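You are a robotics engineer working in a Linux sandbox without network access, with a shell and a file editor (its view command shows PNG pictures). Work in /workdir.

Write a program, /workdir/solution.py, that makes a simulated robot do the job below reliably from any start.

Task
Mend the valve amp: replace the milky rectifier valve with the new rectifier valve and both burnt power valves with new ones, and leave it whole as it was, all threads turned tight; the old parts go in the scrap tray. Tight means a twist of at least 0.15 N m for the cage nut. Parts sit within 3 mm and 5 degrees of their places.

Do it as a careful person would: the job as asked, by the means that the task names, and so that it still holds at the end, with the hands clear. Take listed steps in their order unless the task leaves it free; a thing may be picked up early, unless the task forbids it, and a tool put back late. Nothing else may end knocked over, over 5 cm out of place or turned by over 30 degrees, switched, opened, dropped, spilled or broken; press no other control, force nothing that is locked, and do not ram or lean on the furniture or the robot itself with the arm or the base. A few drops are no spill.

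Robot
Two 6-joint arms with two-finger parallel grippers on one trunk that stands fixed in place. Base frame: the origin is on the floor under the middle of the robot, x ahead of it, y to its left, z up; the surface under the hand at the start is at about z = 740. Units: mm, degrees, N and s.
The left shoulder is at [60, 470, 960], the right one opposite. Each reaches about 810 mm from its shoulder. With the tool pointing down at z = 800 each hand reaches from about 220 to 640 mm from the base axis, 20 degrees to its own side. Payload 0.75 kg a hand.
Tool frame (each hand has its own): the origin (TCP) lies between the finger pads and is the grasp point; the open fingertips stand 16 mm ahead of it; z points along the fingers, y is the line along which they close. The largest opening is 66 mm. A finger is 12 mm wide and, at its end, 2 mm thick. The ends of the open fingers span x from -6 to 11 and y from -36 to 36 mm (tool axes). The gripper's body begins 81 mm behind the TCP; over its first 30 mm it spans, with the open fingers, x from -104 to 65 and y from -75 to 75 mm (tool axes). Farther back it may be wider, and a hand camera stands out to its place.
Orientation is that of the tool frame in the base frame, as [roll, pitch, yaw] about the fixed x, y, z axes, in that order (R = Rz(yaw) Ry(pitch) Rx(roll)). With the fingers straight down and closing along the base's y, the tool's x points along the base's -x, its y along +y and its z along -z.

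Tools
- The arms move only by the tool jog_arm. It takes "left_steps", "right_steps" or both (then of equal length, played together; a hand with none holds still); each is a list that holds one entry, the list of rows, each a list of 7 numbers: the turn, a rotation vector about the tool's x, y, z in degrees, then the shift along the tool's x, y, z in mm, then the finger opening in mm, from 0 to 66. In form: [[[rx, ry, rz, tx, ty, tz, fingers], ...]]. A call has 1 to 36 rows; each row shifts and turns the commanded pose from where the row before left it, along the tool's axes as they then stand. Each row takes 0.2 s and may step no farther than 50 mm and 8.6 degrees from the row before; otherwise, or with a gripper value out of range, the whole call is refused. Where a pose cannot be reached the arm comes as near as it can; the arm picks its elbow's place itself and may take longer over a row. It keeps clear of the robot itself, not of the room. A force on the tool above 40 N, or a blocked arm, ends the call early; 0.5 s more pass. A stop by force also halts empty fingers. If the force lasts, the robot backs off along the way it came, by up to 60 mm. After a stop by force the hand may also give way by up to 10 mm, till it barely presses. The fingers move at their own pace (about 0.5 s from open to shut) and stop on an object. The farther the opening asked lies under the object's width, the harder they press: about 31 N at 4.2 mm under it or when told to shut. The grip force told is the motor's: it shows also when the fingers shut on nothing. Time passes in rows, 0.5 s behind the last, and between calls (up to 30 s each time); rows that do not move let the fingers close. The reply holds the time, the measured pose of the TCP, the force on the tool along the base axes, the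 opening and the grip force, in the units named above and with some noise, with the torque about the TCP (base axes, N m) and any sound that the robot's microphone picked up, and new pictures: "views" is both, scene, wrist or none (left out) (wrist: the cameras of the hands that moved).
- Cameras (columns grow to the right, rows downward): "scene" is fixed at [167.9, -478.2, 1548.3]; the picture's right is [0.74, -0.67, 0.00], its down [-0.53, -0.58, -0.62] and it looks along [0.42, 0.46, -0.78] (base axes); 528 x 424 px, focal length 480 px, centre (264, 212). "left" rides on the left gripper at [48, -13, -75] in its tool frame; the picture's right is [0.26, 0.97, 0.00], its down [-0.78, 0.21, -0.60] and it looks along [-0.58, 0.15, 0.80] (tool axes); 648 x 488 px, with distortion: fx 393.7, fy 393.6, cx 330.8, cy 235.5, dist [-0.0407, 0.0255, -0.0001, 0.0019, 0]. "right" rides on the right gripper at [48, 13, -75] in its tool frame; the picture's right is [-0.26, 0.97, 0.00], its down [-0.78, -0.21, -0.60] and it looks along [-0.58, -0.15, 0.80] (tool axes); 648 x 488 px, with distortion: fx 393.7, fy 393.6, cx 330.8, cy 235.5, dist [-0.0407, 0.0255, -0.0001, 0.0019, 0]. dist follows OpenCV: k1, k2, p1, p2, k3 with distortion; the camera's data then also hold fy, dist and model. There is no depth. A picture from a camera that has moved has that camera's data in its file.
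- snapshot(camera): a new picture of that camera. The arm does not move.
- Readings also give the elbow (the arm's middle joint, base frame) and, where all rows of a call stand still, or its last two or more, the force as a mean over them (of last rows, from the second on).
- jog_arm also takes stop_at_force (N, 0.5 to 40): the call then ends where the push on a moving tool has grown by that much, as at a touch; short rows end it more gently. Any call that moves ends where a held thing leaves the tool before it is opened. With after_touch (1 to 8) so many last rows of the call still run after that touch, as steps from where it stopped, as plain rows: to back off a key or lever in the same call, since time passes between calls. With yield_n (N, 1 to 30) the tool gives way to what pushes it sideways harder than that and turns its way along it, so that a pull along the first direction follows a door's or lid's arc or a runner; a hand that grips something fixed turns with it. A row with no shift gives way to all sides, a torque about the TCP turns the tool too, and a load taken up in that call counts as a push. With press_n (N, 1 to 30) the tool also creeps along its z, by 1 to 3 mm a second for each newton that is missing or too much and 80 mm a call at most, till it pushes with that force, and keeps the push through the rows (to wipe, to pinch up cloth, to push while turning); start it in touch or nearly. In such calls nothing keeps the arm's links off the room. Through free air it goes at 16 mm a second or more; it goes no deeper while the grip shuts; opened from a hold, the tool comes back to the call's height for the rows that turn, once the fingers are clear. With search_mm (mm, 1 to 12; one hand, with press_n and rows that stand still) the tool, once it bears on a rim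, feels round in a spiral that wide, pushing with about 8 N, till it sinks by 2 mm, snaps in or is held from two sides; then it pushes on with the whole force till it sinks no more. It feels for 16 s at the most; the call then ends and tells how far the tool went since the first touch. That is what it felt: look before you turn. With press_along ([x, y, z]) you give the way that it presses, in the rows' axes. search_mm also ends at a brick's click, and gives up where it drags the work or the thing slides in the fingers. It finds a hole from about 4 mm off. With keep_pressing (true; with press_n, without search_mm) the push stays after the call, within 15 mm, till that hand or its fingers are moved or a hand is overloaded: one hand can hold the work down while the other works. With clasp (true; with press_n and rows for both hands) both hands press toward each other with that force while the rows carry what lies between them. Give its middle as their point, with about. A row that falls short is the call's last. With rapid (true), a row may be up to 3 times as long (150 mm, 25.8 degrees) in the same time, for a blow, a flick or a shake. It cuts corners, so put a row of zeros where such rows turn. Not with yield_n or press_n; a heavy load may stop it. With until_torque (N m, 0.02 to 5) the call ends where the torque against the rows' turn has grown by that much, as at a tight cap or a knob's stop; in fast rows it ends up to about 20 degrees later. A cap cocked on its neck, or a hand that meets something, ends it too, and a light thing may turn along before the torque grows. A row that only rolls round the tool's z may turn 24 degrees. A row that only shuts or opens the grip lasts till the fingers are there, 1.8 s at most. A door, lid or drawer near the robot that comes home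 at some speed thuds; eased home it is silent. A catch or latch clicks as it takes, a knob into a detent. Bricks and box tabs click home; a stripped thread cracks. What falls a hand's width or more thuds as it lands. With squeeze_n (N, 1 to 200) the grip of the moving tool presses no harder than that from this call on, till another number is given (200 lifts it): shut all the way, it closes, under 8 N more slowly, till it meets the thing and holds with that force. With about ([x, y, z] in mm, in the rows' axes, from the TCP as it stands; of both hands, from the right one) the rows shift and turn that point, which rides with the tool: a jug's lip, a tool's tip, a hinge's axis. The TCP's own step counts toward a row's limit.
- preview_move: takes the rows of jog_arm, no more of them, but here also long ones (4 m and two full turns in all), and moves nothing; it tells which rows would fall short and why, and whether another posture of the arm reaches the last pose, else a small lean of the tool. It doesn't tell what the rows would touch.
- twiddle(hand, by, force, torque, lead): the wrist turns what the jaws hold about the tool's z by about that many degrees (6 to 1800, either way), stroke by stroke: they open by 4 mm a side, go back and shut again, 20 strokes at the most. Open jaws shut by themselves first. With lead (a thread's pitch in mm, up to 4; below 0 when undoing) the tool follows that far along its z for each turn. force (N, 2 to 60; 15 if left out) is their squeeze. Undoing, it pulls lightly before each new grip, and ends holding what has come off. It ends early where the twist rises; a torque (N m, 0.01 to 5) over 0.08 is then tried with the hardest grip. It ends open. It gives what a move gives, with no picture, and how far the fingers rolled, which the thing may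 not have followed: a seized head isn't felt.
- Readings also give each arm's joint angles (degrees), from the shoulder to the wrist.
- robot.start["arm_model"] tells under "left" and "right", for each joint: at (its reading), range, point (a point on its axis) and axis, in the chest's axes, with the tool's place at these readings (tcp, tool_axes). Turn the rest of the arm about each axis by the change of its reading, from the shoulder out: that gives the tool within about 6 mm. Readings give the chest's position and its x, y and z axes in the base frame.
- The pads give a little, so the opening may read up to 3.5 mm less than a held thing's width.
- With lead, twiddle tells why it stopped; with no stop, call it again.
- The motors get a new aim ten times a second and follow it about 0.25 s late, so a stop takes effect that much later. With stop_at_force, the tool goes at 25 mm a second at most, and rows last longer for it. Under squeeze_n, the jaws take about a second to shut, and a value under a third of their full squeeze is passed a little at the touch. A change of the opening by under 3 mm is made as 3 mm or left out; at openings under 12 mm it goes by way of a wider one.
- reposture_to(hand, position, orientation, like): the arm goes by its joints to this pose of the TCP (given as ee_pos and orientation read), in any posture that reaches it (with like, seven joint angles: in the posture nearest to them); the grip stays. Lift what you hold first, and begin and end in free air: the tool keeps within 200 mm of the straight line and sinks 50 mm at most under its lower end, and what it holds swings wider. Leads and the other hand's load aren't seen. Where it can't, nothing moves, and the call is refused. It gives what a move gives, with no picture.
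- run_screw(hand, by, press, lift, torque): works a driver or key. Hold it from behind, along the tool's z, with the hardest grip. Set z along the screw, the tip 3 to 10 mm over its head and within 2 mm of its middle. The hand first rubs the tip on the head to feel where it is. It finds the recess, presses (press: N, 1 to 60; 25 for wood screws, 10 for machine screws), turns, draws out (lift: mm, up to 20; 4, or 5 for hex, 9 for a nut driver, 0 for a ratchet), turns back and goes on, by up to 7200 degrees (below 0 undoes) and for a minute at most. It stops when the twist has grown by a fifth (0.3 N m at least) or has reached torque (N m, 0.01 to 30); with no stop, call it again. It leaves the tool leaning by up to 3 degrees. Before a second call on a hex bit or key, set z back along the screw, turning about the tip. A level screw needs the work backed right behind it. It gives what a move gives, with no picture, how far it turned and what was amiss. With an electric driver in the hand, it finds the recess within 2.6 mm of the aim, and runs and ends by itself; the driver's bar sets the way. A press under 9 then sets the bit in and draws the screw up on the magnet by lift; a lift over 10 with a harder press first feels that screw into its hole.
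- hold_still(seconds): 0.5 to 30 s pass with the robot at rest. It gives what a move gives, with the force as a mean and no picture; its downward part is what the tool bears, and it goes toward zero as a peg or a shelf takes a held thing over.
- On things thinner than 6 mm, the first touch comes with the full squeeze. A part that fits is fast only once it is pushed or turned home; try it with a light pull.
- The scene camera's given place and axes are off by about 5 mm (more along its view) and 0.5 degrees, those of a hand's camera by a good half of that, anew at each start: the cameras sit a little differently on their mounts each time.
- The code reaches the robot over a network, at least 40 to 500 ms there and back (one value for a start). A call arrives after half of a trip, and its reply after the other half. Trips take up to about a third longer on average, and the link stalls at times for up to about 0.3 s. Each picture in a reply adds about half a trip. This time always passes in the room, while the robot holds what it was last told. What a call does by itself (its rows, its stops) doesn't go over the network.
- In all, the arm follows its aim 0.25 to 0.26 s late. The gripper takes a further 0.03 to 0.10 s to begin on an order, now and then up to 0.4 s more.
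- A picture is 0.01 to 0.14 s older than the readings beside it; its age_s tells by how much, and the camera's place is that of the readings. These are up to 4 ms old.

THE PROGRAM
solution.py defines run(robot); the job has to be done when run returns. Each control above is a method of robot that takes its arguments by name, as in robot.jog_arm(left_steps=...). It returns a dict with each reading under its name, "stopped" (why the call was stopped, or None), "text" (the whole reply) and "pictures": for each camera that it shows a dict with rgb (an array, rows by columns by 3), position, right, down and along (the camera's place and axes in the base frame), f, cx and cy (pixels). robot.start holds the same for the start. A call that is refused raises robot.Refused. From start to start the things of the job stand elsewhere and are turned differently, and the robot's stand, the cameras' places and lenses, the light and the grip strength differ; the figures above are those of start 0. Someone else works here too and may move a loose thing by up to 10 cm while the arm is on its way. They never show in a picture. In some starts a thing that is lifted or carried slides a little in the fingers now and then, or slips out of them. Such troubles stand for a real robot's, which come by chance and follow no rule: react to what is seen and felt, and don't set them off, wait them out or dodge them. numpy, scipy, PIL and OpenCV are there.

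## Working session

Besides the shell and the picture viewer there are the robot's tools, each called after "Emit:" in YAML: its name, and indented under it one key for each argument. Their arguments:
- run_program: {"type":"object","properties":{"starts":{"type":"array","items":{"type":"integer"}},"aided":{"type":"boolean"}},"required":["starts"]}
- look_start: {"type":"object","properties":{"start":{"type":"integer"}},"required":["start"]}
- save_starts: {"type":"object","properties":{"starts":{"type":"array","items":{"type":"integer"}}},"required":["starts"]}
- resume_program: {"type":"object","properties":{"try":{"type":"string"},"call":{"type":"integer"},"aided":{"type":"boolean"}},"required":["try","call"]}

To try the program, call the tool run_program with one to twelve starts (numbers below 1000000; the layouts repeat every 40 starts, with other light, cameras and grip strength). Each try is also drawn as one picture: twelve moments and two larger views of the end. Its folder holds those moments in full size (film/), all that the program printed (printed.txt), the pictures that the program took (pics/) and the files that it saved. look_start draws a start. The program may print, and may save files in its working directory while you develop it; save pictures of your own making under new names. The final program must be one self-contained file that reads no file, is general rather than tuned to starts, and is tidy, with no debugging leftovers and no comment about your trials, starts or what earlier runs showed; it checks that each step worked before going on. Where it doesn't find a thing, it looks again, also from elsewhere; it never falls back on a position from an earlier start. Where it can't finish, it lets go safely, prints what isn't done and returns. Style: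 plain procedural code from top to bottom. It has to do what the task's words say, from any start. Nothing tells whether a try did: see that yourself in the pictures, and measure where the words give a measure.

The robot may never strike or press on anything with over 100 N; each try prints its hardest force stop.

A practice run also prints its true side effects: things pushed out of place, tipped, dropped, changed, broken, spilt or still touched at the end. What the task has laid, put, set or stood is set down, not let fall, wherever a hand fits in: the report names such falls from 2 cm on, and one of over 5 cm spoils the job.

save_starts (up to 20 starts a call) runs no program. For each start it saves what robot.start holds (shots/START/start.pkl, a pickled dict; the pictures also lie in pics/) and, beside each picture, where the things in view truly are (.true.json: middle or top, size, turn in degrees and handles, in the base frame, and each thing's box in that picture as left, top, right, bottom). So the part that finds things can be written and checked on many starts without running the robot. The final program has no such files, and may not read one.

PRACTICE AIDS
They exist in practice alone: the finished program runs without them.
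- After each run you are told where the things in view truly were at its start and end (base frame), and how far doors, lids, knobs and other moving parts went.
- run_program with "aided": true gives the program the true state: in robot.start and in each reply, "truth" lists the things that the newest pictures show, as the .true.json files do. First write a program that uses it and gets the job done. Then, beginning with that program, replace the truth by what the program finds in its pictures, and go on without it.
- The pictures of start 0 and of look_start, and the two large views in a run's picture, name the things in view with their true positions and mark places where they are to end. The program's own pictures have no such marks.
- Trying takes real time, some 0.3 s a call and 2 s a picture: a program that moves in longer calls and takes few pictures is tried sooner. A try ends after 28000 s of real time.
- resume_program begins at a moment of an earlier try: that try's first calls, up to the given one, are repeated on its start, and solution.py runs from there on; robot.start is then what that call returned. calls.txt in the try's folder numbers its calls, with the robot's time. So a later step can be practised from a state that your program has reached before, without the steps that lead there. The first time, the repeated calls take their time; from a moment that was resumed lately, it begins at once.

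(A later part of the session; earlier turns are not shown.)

Emit:
run_program:
  starts: [110,111,112,113,114,115,116,117,118,119]
  aided: true

```text
start 110: the program ran to its end; ended at 1286 s after 530 calls; force stops 0; side effects: none; picture: runs/045_start110/film.png
truly, at the start (base frame, mm): valve cage middle [501.0, -50.0, 854.0], turned -90.0 degrees; new rectifier valve middle [609.0, -308.0, 789.0], turned -106.0 degrees; new power valve middle [548.0, -291.0, 785.0], turned -106.0 degrees; new power valve middle [486.0, -274.0, 785.0], turned -106.0 degrees; cage nut middle [501.0, -174.0, 806.0], turned -90.0 degrees; milky rectifier valve middle [501.0, 7.0, 841.0], turned -90.0 degrees; burnt power valve middle [501.0, -50.0, 837.0], turned -90.0 degrees; burnt power valve middle [501.0, -107.0, 837.0], turned -90.0 degrees; scrap tray top [537.0, 230.0, 744.0], turned -90.0 degrees; tailpiece spacer middle [472.0, -385.0, 746.0], turned -90.0 degrees; valve holder middle [548.0, -291.0, 748.0], turned -106.0 degrees; thumb nut middle [527.0, -385.0, 748.0], turned -90.0 degrees; valve amplifier middle [540.0, -50.0, 800.0], turned -90.0 degrees; thumb nut middle [527.0, -440.0, 748.0], turned -90.0 degrees; tone knob middle [582.0, -385.0, 750.0], turned -90.0 degrees; thumbwheel middle [472.0, -495.0, 746.0], turned -90.0 degrees
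truly, at the end (base frame, mm): valve cage middle [503.0, -50.0, 854.0], turned -90.0 degrees; new rectifier valve middle [502.0, 7.0, 841.0], turned -90.0 degrees; new power valve middle [502.0, -50.0, 837.0], turned -90.0 degrees; new power valve middle [503.0, -107.0, 837.0], turned -90.0 degrees; cage nut middle [503.0, -174.0, 806.0], turned 79.0 degrees; milky rectifier valve middle [542.0, 265.0, 761.0], turned 79.0 degrees; burnt power valve middle [546.0, 228.0, 759.0], turned 76.0 degrees; burnt power valve middle [545.0, 186.0, 759.0], turned 86.0 degrees; scrap tray top [536.0, 225.0, 744.0], turned -89.0 degrees; valve holder middle [558.0, -288.0, 748.0], turned -105.0 degrees; valve amplifier middle [541.0, -49.0, 800.0], turned -90.0 degrees; leaflet middle [790.0, -58.0, 873.0], turned -84.0 degrees; power plug middle [310.0, 515.0, 746.0], turned 80.0 degrees; scrap tray middle [536.0, 225.0, 755.0], turned -89.0 degrees; power plug middle [310.0, 555.0, 746.0], turned -60.0 degrees; power lead middle [409.0, 535.0, 743.0]
[348] Trouble: the cage isn't down in its place.
[487] The amp is mended.
yaw 76.0 | +0.15:hit roll 18 yaw 76.0 | -0.15:hit roll -0 yaw 76.0 | -0.20:hit roll -1 yaw 76.0 | -0.25:hit roll -36 yaw 77.0 | -0.30:hit roll -37 yaw 79.0

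start 111: the program ran to its end; ended at 1208 s after 501 calls; force stops 0; side effects: none; picture: runs/045_start111/film.png
truly, at the start (base frame, mm): valve cage middle [501.0, -50.0, 854.0], turned -90.0 degrees; new rectifier valve middle [533.0, -313.0, 789.0], turned -87.0 degrees; new power valve middle [469.0, -316.0, 785.0], turned -87.0 degrees; new power valve middle [405.0, -319.0, 785.0], turned -87.0 degrees; cage nut middle [501.0, -174.0, 806.0], turned -90.0 degrees; milky rectifier valve middle [501.0, 7.0, 841.0], turned -90.0 degrees; burnt power valve middle [501.0, -50.0, 837.0], turned -90.0 degrees; burnt power valve middle [501.0, -107.0, 837.0], turned -90.0 degrees; scrap tray top [537.0, 230.0, 744.0], turned -90.0 degrees; valve holder middle [469.0, -316.0, 748.0], turned -87.0 degrees; valve amplifier middle [540.0, -50.0, 800.0], turned -90.0 degrees; tailpiece spacer middle [472.0, -385.0, 746.0], turned -90.0 degrees; scrap tray middle [537.0, 230.0, 755.0], turned -90.0 degrees; thumb nut middle [527.0, -385.0, 748.0], turned -90.0 degrees
truly, at the end (base frame, mm): valve cage middle [501.0, -49.0, 854.0], turned -90.0 degrees; new rectifier valve middle [501.0, 8.0, 841.0], turned -90.0 degrees; new power valve middle [500.0, -49.0, 837.0], turned -91.0 degrees; new power valve middle [500.0, -106.0, 837.0], turned -91.0 degrees; cage nut middle [499.0, -173.0, 806.0], turned -26.0 degrees; milky rectifier valve middle [538.0, 265.0, 761.0], turned 86.0 degrees; burnt power valve middle [543.0, 231.0, 759.0], turned 71.0 degrees; burnt power valve middle [542.0, 187.0, 759.0], turned 88.0 degrees; scrap tray top [536.0, 226.0, 744.0], turned -89.0 degrees; valve amplifier middle [539.0, -50.0, 800.0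], turned -90.0 degrees; valve holder middle [477.0, -313.0, 748.0], turned -86.0 degrees; thumb nut middle [527.0, -385.0, 748.0], turned -90.0 degrees; tailpiece spacer middle [472.0, -385.0, 746.0], turned -90.0 degrees; tone knob middle [582.0, -385.0, 750.0], turned -90.0 degrees; thumb nut middle [527.0, -440.0, 748.0], turned -90.0 degrees; leaflet middle [793.0, -143.0, 873.0], turned -83.0 degrees
[462] The amp is mended.
yaw -28.0 | +0.15:hit roll 1 yaw -28.0 | -0.15:hit roll -20 yaw -28.0 | -0.20:hit roll -21 yaw -28.0 | -0.25:hit roll -22 yaw -27.0 | -0.30:hit roll -22 yaw -26.0

start 112: the program ran to its end; ended at 1379 s after 489 calls; force stops 0; side effects: none; picture: runs/045_start112/film.png
truly, at the start (base frame, mm): valve cage middle [501.0, -50.0, 854.0], turned -90.0 degrees; new rectifier valve middle [593.0, -257.0, 789.0], turned -78.0 degrees; new power valve middle [530.0, -270.0, 785.0], turned -78.0 degrees; new power valve middle [468.0, -283.0, 785.0], turned -78.0 degrees; cage nut middle [501.0, -174.0, 806.0], turned -90.0 degrees; milky rectifier valve middle [501.0, 7.0, 841.0], turned -90.0 degrees; burnt power valve middle [501.0, -50.0, 837.0], turned -90.0 degrees; burnt power valve middle [501.0, -107.0, 837.0], turned -90.0 degrees; scrap tray top [537.0, 230.0, 744.0], turned -90.0 degrees; valve amplifier middle [540.0, -50.0, 800.0], turned -90.0 degrees; scrap tray middle [537.0, 230.0, 755.0], turned -90.0 degrees
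truly, at the end (base frame, mm): valve cage middle [501.0, -50.0, 854.0], turned -91.0 degrees; new rectifier valve middle [501.0, 7.0, 841.0], turned -91.0 degrees; new power valve middle [500.0, -50.0, 837.0], turned -91.0 degrees; new power valve middle [500.0, -107.0, 837.0], turned -92.0 degrees; cage nut middle [499.0, -174.0, 806.0], turned 157.0 degrees; milky rectifier valve middle [544.0, 269.0, 761.0], turned 88.0 degrees; burnt power valve middle [541.0, 231.0, 759.0], turned 82.0 degrees; burnt power valve middle [543.0, 191.0, 759.0], turned 87.0 degrees; scrap tray top [537.0, 229.0, 744.0], turned -90.0 degrees; valve holder middle [543.0, -266.0, 748.0], turned -78.0 degrees; valve amplifier middle [539.0, -50.0, 800.0], turned -90.0 degrees; thumb nut middle [527.0, -385.0, 748.0], turned -90.0 degrees; tailpiece spacer middle [472.0, -385.0, 746.0], turned -90.0 degrees; tone knob middle [582.0, -385.0, 750.0], turned -90.0 degrees; thumb nut middle [527.0, -440.0, 748.0], turned -90.0 degrees; thumbwheel middle [472.0, -440.0, 746.0], turned -90.0 degrees
[449] The amp is mended.
yaw 155.0 | +0.15:hit roll 2 yaw 155.0 | -0.15:hit roll -24 yaw 155.0 | -0.20:hit roll -24 yaw 156.0 | -0.25:hit roll -26 yaw 156.0 | -0.30:hit roll -27 yaw 157.0

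start 113: the program ran to its end; ended at 1281 s after 516 calls; force stops 0; side effects: none; picture: runs/045_start113/film.png
truly, at the start (base frame, mm): valve cage middle [501.0, -50.0, 854.0], turned -90.0 degrees; new rectifier valve middle [510.0, -294.0, 789.0], turned -86.0 degrees; new power valve middle [446.0, -299.0, 785.0], turned -86.0 degrees; new power valve middle [382.0, -304.0, 785.0], turned -86.0 degrees; cage nut middle [501.0, -174.0, 806.0], turned -90.0 degrees; milky rectifier valve middle [501.0, 7.0, 841.0], turned -90.0 degrees; burnt power valve middle [501.0, -50.0, 837.0], turned -90.0 degrees; burnt power valve middle [501.0, -107.0, 837.0], turned -90.0 degrees; scrap tray top [537.0, 230.0, 744.0], turned -90.0 degrees; valve holder middle [446.0, -299.0, 748.0], turned -86.0 degrees; valve amplifier middle [540.0, -50.0, 800.0], turned -90.0 degrees; tailpiece spacer middle [472.0, -385.0, 746.0], turned -90.0 degrees; scrap tray middle [537.0, 230.0, 755.0], turned -90.0 degrees; thumb nut middle [527.0, -385.0, 748.0], turned -90.0 degrees
truly, at the end (base frame, mm): valve cage middle [501.0, -50.0, 854.0], turned -90.0 degrees; new rectifier valve middle [501.0, 7.0, 841.0], turned -90.0 degrees; new power valve middle [501.0, -50.0, 837.0], turned -91.0 degrees; new power valve middle [501.0, -107.0, 837.0], turned -90.0 degrees; cage nut middle [501.0, -174.0, 806.0], turned -179.0 degrees; milky rectifier valve middle [538.0, 267.0, 761.0], turned 83.0 degrees; burnt power valve middle [543.0, 229.0, 759.0], turned 77.0 degrees; burnt power valve middle [541.0, 185.0, 759.0], turned 87.0 degrees; scrap tray top [536.0, 226.0, 744.0], turned -89.0 degrees; valve holder middle [456.0, -297.0, 748.0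], turned -86.0 degrees; valve amplifier middle [540.0, -50.0, 800.0], turned -90.0 degrees; thumb nut middle [527.0, -385.0, 748.0], turned -90.0 degrees; tailpiece spacer middle [472.0, -385.0, 746.0], turned -90.0 degrees; tone knob middle [582.0, -385.0, 750.0], turned -90.0 degrees; switch tip middle [637.0, -440.0, 750.0], turned -90.0 degrees; leaflet middle [807.0, -81.0, 873.0], turned -86.0 degrees
[363] look failed in sight
[363] Trouble: the nut isn't where it was.
[471] The amp is mended.
yaw 151.0 | +0.15:hit roll 1 yaw 151.0 | -0.15:hit roll -20 yaw 151.0 | -0.20:hit roll -20 yaw 152.0 | -0.25:hit roll -23 yaw 153.0 | -0.30:NO roll -50 yaw -179.0

start 114: the program ran to its end; ended at 1198 s after 504 calls; force stops 0; side effects: none; picture: runs/045_start114/film.png
truly, at the start (base frame, mm): valve cage middle [501.0, -50.0, 854.0], turned -90.0 degrees; new rectifier valve middle [566.0, -264.0, 789.0], turned -82.0 degrees; new power valve middle [502.0, -273.0, 785.0], turned -82.0 degrees; new power valve middle [439.0, -282.0, 785.0], turned -82.0 degrees; cage nut middle [501.0, -174.0, 806.0], turned -90.0 degrees; milky rectifier valve middle [501.0, 7.0, 841.0], turned -90.0 degrees; burnt power valve middle [501.0, -50.0, 837.0], turned -90.0 degrees; burnt power valve middle [501.0, -107.0, 837.0], turned -90.0 degrees; scrap tray top [537.0, 230.0, 744.0], turned -90.0 degrees; valve holder middle [502.0, -273.0, 748.0], turned -82.0 degrees; tailpiece spacer middle [472.0, -385.0, 746.0], turned -90.0 degrees; valve amplifier middle [540.0, -50.0, 800.0], turned -90.0 degrees; thumb nut middle [527.0, -385.0, 748.0], turned -90.0 degrees; thumbwheel middle [472.0, -440.0, 746.0], turned -90.0 degrees; scrap tray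 middle [537.0, 230.0, 755.0], turned -90.0 degrees; thumb nut middle [527.0, -440.0, 748.0], turned -90.0 degrees
truly, at the end (base frame, mm): valve cage middle [500.0, -49.0, 854.0], turned -91.0 degrees; new rectifier valve middle [501.0, 8.0, 841.0], turned -91.0 degrees; new power valve middle [500.0, -49.0, 837.0], turned -91.0 degrees; new power valve middle [500.0, -106.0, 837.0], turned -91.0 degrees; cage nut middle [499.0, -173.0, 806.0], turned 154.0 degrees; milky rectifier valve middle [544.0, 272.0, 761.0], turned 81.0 degrees; burnt power valve middle [542.0, 233.0, 759.0], turned 79.0 degrees; burnt power valve middle [543.0, 192.0, 759.0], turned 87.0 degrees; scrap tray top [537.0, 229.0, 744.0], turned -90.0 degrees; valve holder middle [515.0, -270.0, 748.0], turned -82.0 degrees; valve amplifier middle [539.0, -50.0, 800.0], turned -90.0 degrees; thumb nut middle [527.0, -440.0, 748.0], turned -90.0 degrees; thumbwheel middle [472.0, -440.0, 746.0], turned -90.0 degrees; volume knob middle [582.0, -440.0, 750.0], turned -90.0 degrees; leaflet middle [777.0, -51.0, 873.0], turned -95.0 degrees; thumbwheel middle [472.0, -495.0, 746.0], turned -90.0 degrees
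[464] The amp is mended.
yaw 152.0 | +0.15:hit roll 1 yaw 152.0 | -0.15:hit roll -20 yaw 152.0 | -0.20:hit roll -21 yaw 152.0 | -0.25:hit roll -22 yaw 153.0 | -0.30:hit roll -24 yaw 154.0

start 115: the program ran to its end; ended at 1183 s after 486 calls; force stops 0; side effects: none; picture: runs/045_start115/film.png
truly, at the start (base frame, mm): valve cage middle [501.0, -50.0, 854.0], turned -90.0 degrees; new rectifier valve middle [503.0, -278.0, 789.0], turned -71.0 degrees; new power valve middle [443.0, -298.0, 785.0], turned -71.0 degrees; new power valve middle [382.0, -319.0, 785.0], turned -71.0 degrees; cage nut middle [501.0, -174.0, 806.0], turned -90.0 degrees; milky rectifier valve middle [501.0, 7.0, 841.0], turned -90.0 degrees; burnt power valve middle [501.0, -50.0, 837.0], turned -90.0 degrees; burnt power valve middle [501.0, -107.0, 837.0], turned -90.0 degrees; scrap tray top [537.0, 230.0, 744.0], turned -90.0 degrees; valve amplifier middle [540.0, -50.0, 800.0], turned -90.0 degrees; valve holder middle [443.0, -298.0, 748.0], turned -71.0 degrees; scrap tray middle [537.0, 230.0, 755.0], turned -90.0 degrees
truly, at the end (base frame, mm): valve cage middle [501.0, -50.0, 854.0], turned -90.0 degrees; new rectifier valve middle [502.0, 7.0, 841.0], turned -90.0 degrees; new power valve middle [502.0, -50.0, 837.0], turned -90.0 degrees; new power valve middle [502.0, -107.0, 837.0], turned -90.0 degrees; cage nut middle [502.0, -174.0, 806.0], turned 108.0 degrees; milky rectifier valve middle [540.0, 269.0, 761.0], turned 86.0 degrees; burnt power valve middle [540.0, 230.0, 759.0], turned 80.0 degrees; burnt power valve middle [541.0, 189.0, 759.0], turned 88.0 degrees; scrap tray top [536.0, 228.0, 744.0], turned -89.0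 degrees; valve amplifier middle [541.0, -50.0, 800.0], turned -90.0 degrees; valve holder middle [451.0, -294.0, 748.0], turned -71.0 degrees; thumb nut middle [527.0, -385.0, 748.0], turned -90.0 degrees; tailpiece spacer middle [472.0, -385.0, 746.0], turned -90.0 degrees; tone knob middle [582.0, -385.0, 750.0], turned -90.0 degrees; leaflet middle [777.0, -83.0, 873.0], turned -91.0 degrees; thumb nut middle [527.0, -440.0, 748.0], turned -90.0 degrees
[445] The amp is mended.
yaw 106.0 | +0.15:hit roll 1 yaw 106.0 | -0.15:hit roll -19 yaw 106.0 | -0.20:hit roll -22 yaw 107.0 | -0.25:hit roll -20 yaw 107.0 | -0.30:hit roll -22 yaw 108.0

start 116: the program ran to its end; ended at 1203 s after 495 calls; force stops 0; side effects: none; picture: runs/045_start116/film.png
truly, at the start (base frame, mm): valve cage middle [501.0, -50.0, 854.0], turned -90.0 degrees; new rectifier valve middle [545.0, -249.0, 789.0], turned -78.0 degrees; new power valve middle [483.0, -263.0, 785.0], turned -78.0 degrees; new power valve middle [420.0, -276.0, 785.0], turned -78.0 degrees; cage nut middle [501.0, -174.0, 806.0], turned -90.0 degrees; milky rectifier valve middle [501.0, 7.0, 841.0], turned -90.0 degrees; burnt power valve middle [501.0, -50.0, 837.0], turned -90.0 degrees; burnt power valve middle [501.0, -107.0, 837.0], turned -90.0 degrees; scrap tray top [537.0, 230.0, 744.0], turned -90.0 degrees; valve amplifier middle [540.0, -50.0, 800.0], turned -90.0 degrees; valve holder middle [483.0, -263.0, 748.0], turned -78.0 degrees; scrap tray middle [537.0, 230.0, 755.0], turned -90.0 degrees
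truly, at the end (base frame, mm): valve cage middle [501.0, -49.0, 854.0], turned -90.0 degrees; new rectifier valve middle [501.0, 7.0, 841.0], turned -91.0 degrees; new power valve middle [500.0, -50.0, 837.0], turned -91.0 degrees; new power valve middle [500.0, -107.0, 837.0], turned -91.0 degrees; cage nut middle [500.0, -174.0, 806.0], turned 155.0 degrees; milky rectifier valve middle [544.0, 266.0, 761.0], turned 81.0 degrees; burnt power valve middle [542.0, 228.0, 759.0], turned 78.0 degrees; burnt power valve middle [545.0, 186.0, 759.0], turned 86.0 degrees; scrap tray top [536.0, 225.0, 744.0], turned -89.0 degrees; valve holder middle [494.0, -258.0, 748.0], turned -77.0 degrees; valve amplifier middle [539.0, -50.0, 800.0], turned -90.0 degrees; tone knob middle [582.0, -385.0, 750.0], turned -90.0 degrees; leaflet middle [762.0, -42.0, 873.0], turned -92.0 degrees; power plug middle [310.0, 515.0, 746.0], turned 80.0 degrees; scrap tray middle [536.0, 225.0, 755.0], turned -89.0 degrees; power lead middle [409.0, 535.0, 743.0]
[456] The amp is mended.
yaw 151.0 | +0.15:hit roll 1 yaw 151.0 | -0.15:hit roll -20 yaw 151.0 | -0.20:hit roll -21 yaw 152.0 | -0.25:hit roll -22 yaw 153.0 | -0.30:hit roll -24 yaw 155.0

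start 117: the program ran to its end; ended at 1453 s after 606 calls; force stops 0; side effects: none; picture: runs/045_start117/film.png
truly, at the start (base frame, mm): valve cage middle [501.0, -50.0, 854.0], turned -90.0 degrees; new rectifier valve middle [586.0, -254.0, 789.0], turned -78.0 degrees; new power valve middle [523.0, -267.0, 785.0], turned -78.0 degrees; new power valve middle [460.0, -280.0, 785.0], turned -78.0 degrees; cage nut middle [501.0, -174.0, 806.0], turned -90.0 degrees; milky rectifier valve middle [501.0, 7.0, 841.0], turned -90.0 degrees; burnt power valve middle [501.0, -50.0, 837.0], turned -90.0 degrees; burnt power valve middle [501.0, -107.0, 837.0], turned -90.0 degrees; scrap tray top [537.0, 230.0, 744.0], turned -90.0 degrees; valve amplifier middle [540.0, -50.0, 800.0], turned -90.0 degrees; valve holder middle [523.0, -267.0, 748.0], turned -78.0 degrees; tailpiece spacer middle [472.0, -385.0, 746.0], turned -90.0 degrees; scrap tray middle [537.0, 230.0, 755.0], turned -90.0 degrees
truly, at the end (base frame, mm): valve cage middle [501.0, -49.0, 854.0], turned -90.0 degrees; new rectifier valve middle [501.0, 8.0, 841.0], turned -91.0 degrees; new power valve middle [500.0, -49.0, 837.0], turned -91.0 degrees; new power valve middle [500.0, -106.0, 837.0], turned -91.0 degrees; cage nut middle [499.0, -173.0, 806.0], turned 2.0 degrees; milky rectifier valve middle [545.0, 284.0, 760.0], turned -77.0 degrees; burnt power valve middle [540.0, 248.0, 759.0], turned -82.0 degrees; burnt power valve middle [544.0, 190.0, 759.0], turned 87.0 degrees; scrap tray top [537.0, 229.0, 744.0], turned -90.0 degrees; valve holder middle [534.0, -264.0, 748.0], turned -78.0 degrees; valve amplifier middle [539.0, -50.0, 800.0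], turned -90.0 degrees; thumb nut middle [527.0, -385.0, 748.0], turned -90.0 degrees; tone knob middle [582.0, -385.0, 750.0], turned -90.0 degrees; volume knob middle [582.0, -440.0, 750.0], turned -90.0 degrees; leaflet middle [790.0, -97.0, 873.0], turned -94.0 degrees; power plug middle [310.0, 515.0, 746.0], turned 80.0 degrees
[365] Trouble: the right arm was stopped: stopped in row 7 (right hand): the held thing left the tool; the commanded pose is now the measured one.
[413] Trouble: the right arm was stopped: stopped in row 28 (right hand): the held thing left the tool; the commanded pose is now the measured one.
[423] look failed in survey_view
[424] look failed in confirm
[567] The amp is mended.
yaw -53.0 | +0.15:hit roll 12 yaw -53.0 | -0.15:hit roll -1 yaw -53.0 | -0.20:hit roll -1 yaw -53.0 | -0.25:hit roll -1 yaw -51.0 | -0.30:NO roll -51 yaw 2.0

start 118: the program ran to its end; ended at 1217 s after 494 calls; force stops 0; side effects: none; picture: runs/045_start118/film.png
truly, at the start (base frame, mm): valve cage middle [501.0, -50.0, 854.0], turned -90.0 degrees; new rectifier valve middle [618.0, -307.0, 789.0], turned -100.0 degrees; new power valve middle [555.0, -296.0, 785.0], turned -100.0 degrees; new power valve middle [492.0, -284.0, 785.0], turned -100.0 degrees; cage nut middle [501.0, -174.0, 806.0], turned -90.0 degrees; milky rectifier valve middle [501.0, 7.0, 841.0], turned -90.0 degrees; burnt power valve middle [501.0, -50.0, 837.0], turned -90.0 degrees; burnt power valve middle [501.0, -107.0, 837.0], turned -90.0 degrees; scrap tray top [537.0, 230.0, 744.0], turned -90.0 degrees; valve amplifier middle [540.0, -50.0, 800.0], turned -90.0 degrees; valve holder middle [555.0, -296.0, 748.0], turned -100.0 degrees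; scrap tray middle [537.0, 230.0, 755.0], turned -90.0 degrees; thumb nut middle [527.0, -385.0, 748.0], turned -90.0 degrees
truly, at the end (base frame, mm): valve cage middle [501.0, -49.0, 854.0], turned -90.0 degrees; new rectifier valve middle [501.0, 8.0, 841.0], turned -91.0 degrees; new power valve middle [501.0, -49.0, 837.0], turned -90.0 degrees; new power valve middle [501.0, -106.0, 837.0], turned -91.0 degrees; cage nut middle [500.0, -173.0, 806.0], turned 150.0 degrees; milky rectifier valve middle [543.0, 266.0, 761.0], turned 83.0 degrees; burnt power valve middle [542.0, 228.0, 759.0], turned 75.0 degrees; burnt power valve middle [545.0, 185.0, 759.0], turned 86.0 degrees; scrap tray top [536.0, 225.0, 744.0], turned -89.0 degrees; valve amplifier middle [540.0, -49.0, 800.0], turned -90.0 degrees; valve holder middle [564.0, -292.0, 748.0], turned -100.0 degrees; leaflet middle [780.0, -75.0, 873.0], turned -87.0 degrees; power plug middle [310.0, 515.0, 746.0], turned 80.0 degrees; scrap tray middle [536.0, 225.0, 755.0], turned -89.0 degrees; power plug middle [310.0, 555.0, 746.0], turned -60.0 degrees; power lead middle [409.0, 535.0, 743.0]
[458] The amp is mended.
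yaw 148.0 | +0.15:hit roll 1 yaw 148.0 | -0.15:hit roll -16 yaw 148.0 | -0.20:hit roll -17 yaw 149.0 | -0.25:hit roll -18 yaw 149.0 | -0.30:hit roll -19 yaw 150.0

start 119: the program ran to its end; ended at 1251 s after 471 calls; force stops 0; side effects: none; picture: runs/045_start119/film.png
truly, at the start (base frame, mm): valve cage middle [501.0, -50.0, 854.0], turned -90.0 degrees; new rectifier valve middle [538.0, -255.0, 789.0], turned -91.0 degrees; new power valve middle [474.0, -255.0, 785.0], turned -91.0 degrees; new power valve middle [410.0, -254.0, 785.0], turned -91.0 degrees; cage nut middle [501.0, -174.0, 806.0], turned -90.0 degrees; milky rectifier valve middle [501.0, 7.0, 841.0], turned -90.0 degrees; burnt power valve middle [501.0, -50.0, 837.0], turned -90.0 degrees; burnt power valve middle [501.0, -107.0, 837.0], turned -90.0 degrees; scrap tray top [537.0, 230.0, 744.0], turned -90.0 degrees; valve holder middle [474.0, -255.0, 748.0], turned -91.0 degrees; valve amplifier middle [540.0, -50.0, 800.0], turned -90.0 degrees; scrap tray middle [537.0, 230.0, 755.0], turned -90.0 degrees
truly, at the end (base frame, mm): valve cage middle [502.0, -50.0, 854.0], turned -90.0 degrees; new rectifier valve middle [501.0, 8.0, 841.0], turned -90.0 degrees; new power valve middle [501.0, -49.0, 837.0], turned -91.0 degrees; new power valve middle [501.0, -106.0, 837.0], turned -91.0 degrees; cage nut middle [501.0, -173.0, 806.0], turned -53.0 degrees; milky rectifier valve middle [541.0, 264.0, 761.0], turned 86.0 degrees; burnt power valve middle [543.0, 226.0, 759.0], turned 77.0 degrees; burnt power valve middle [543.0, 186.0, 759.0], turned 88.0 degrees; scrap tray top [536.0, 226.0, 744.0], turned -89.0 degrees; valve holder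 middle [486.0, -251.0, 748.0], turned -91.0 degrees; valve amplifier middle [540.0, -49.0, 800.0], turned -90.0 degrees; leaflet middle [789.0, -25.0, 873.0], turned -87.0 degrees; power plug middle [310.0, 515.0, 746.0], turned 80.0 degrees; scrap tray middle [536.0, 226.0, 755.0], turned -89.0 degrees; power plug middle [310.0, 555.0, 746.0], turned -60.0 degrees; power lead middle [409.0, 535.0, 743.0]
[432] The amp is mended.
yaw -55.0 | +0.15:hit roll 13 yaw -55.0 | -0.15:hit roll -1 yaw -54.0 | -0.20:hit roll -0 yaw -54.0 | -0.25:hit roll -1 yaw -54.0 | -0.30:hit roll -1 yaw -53.0
```

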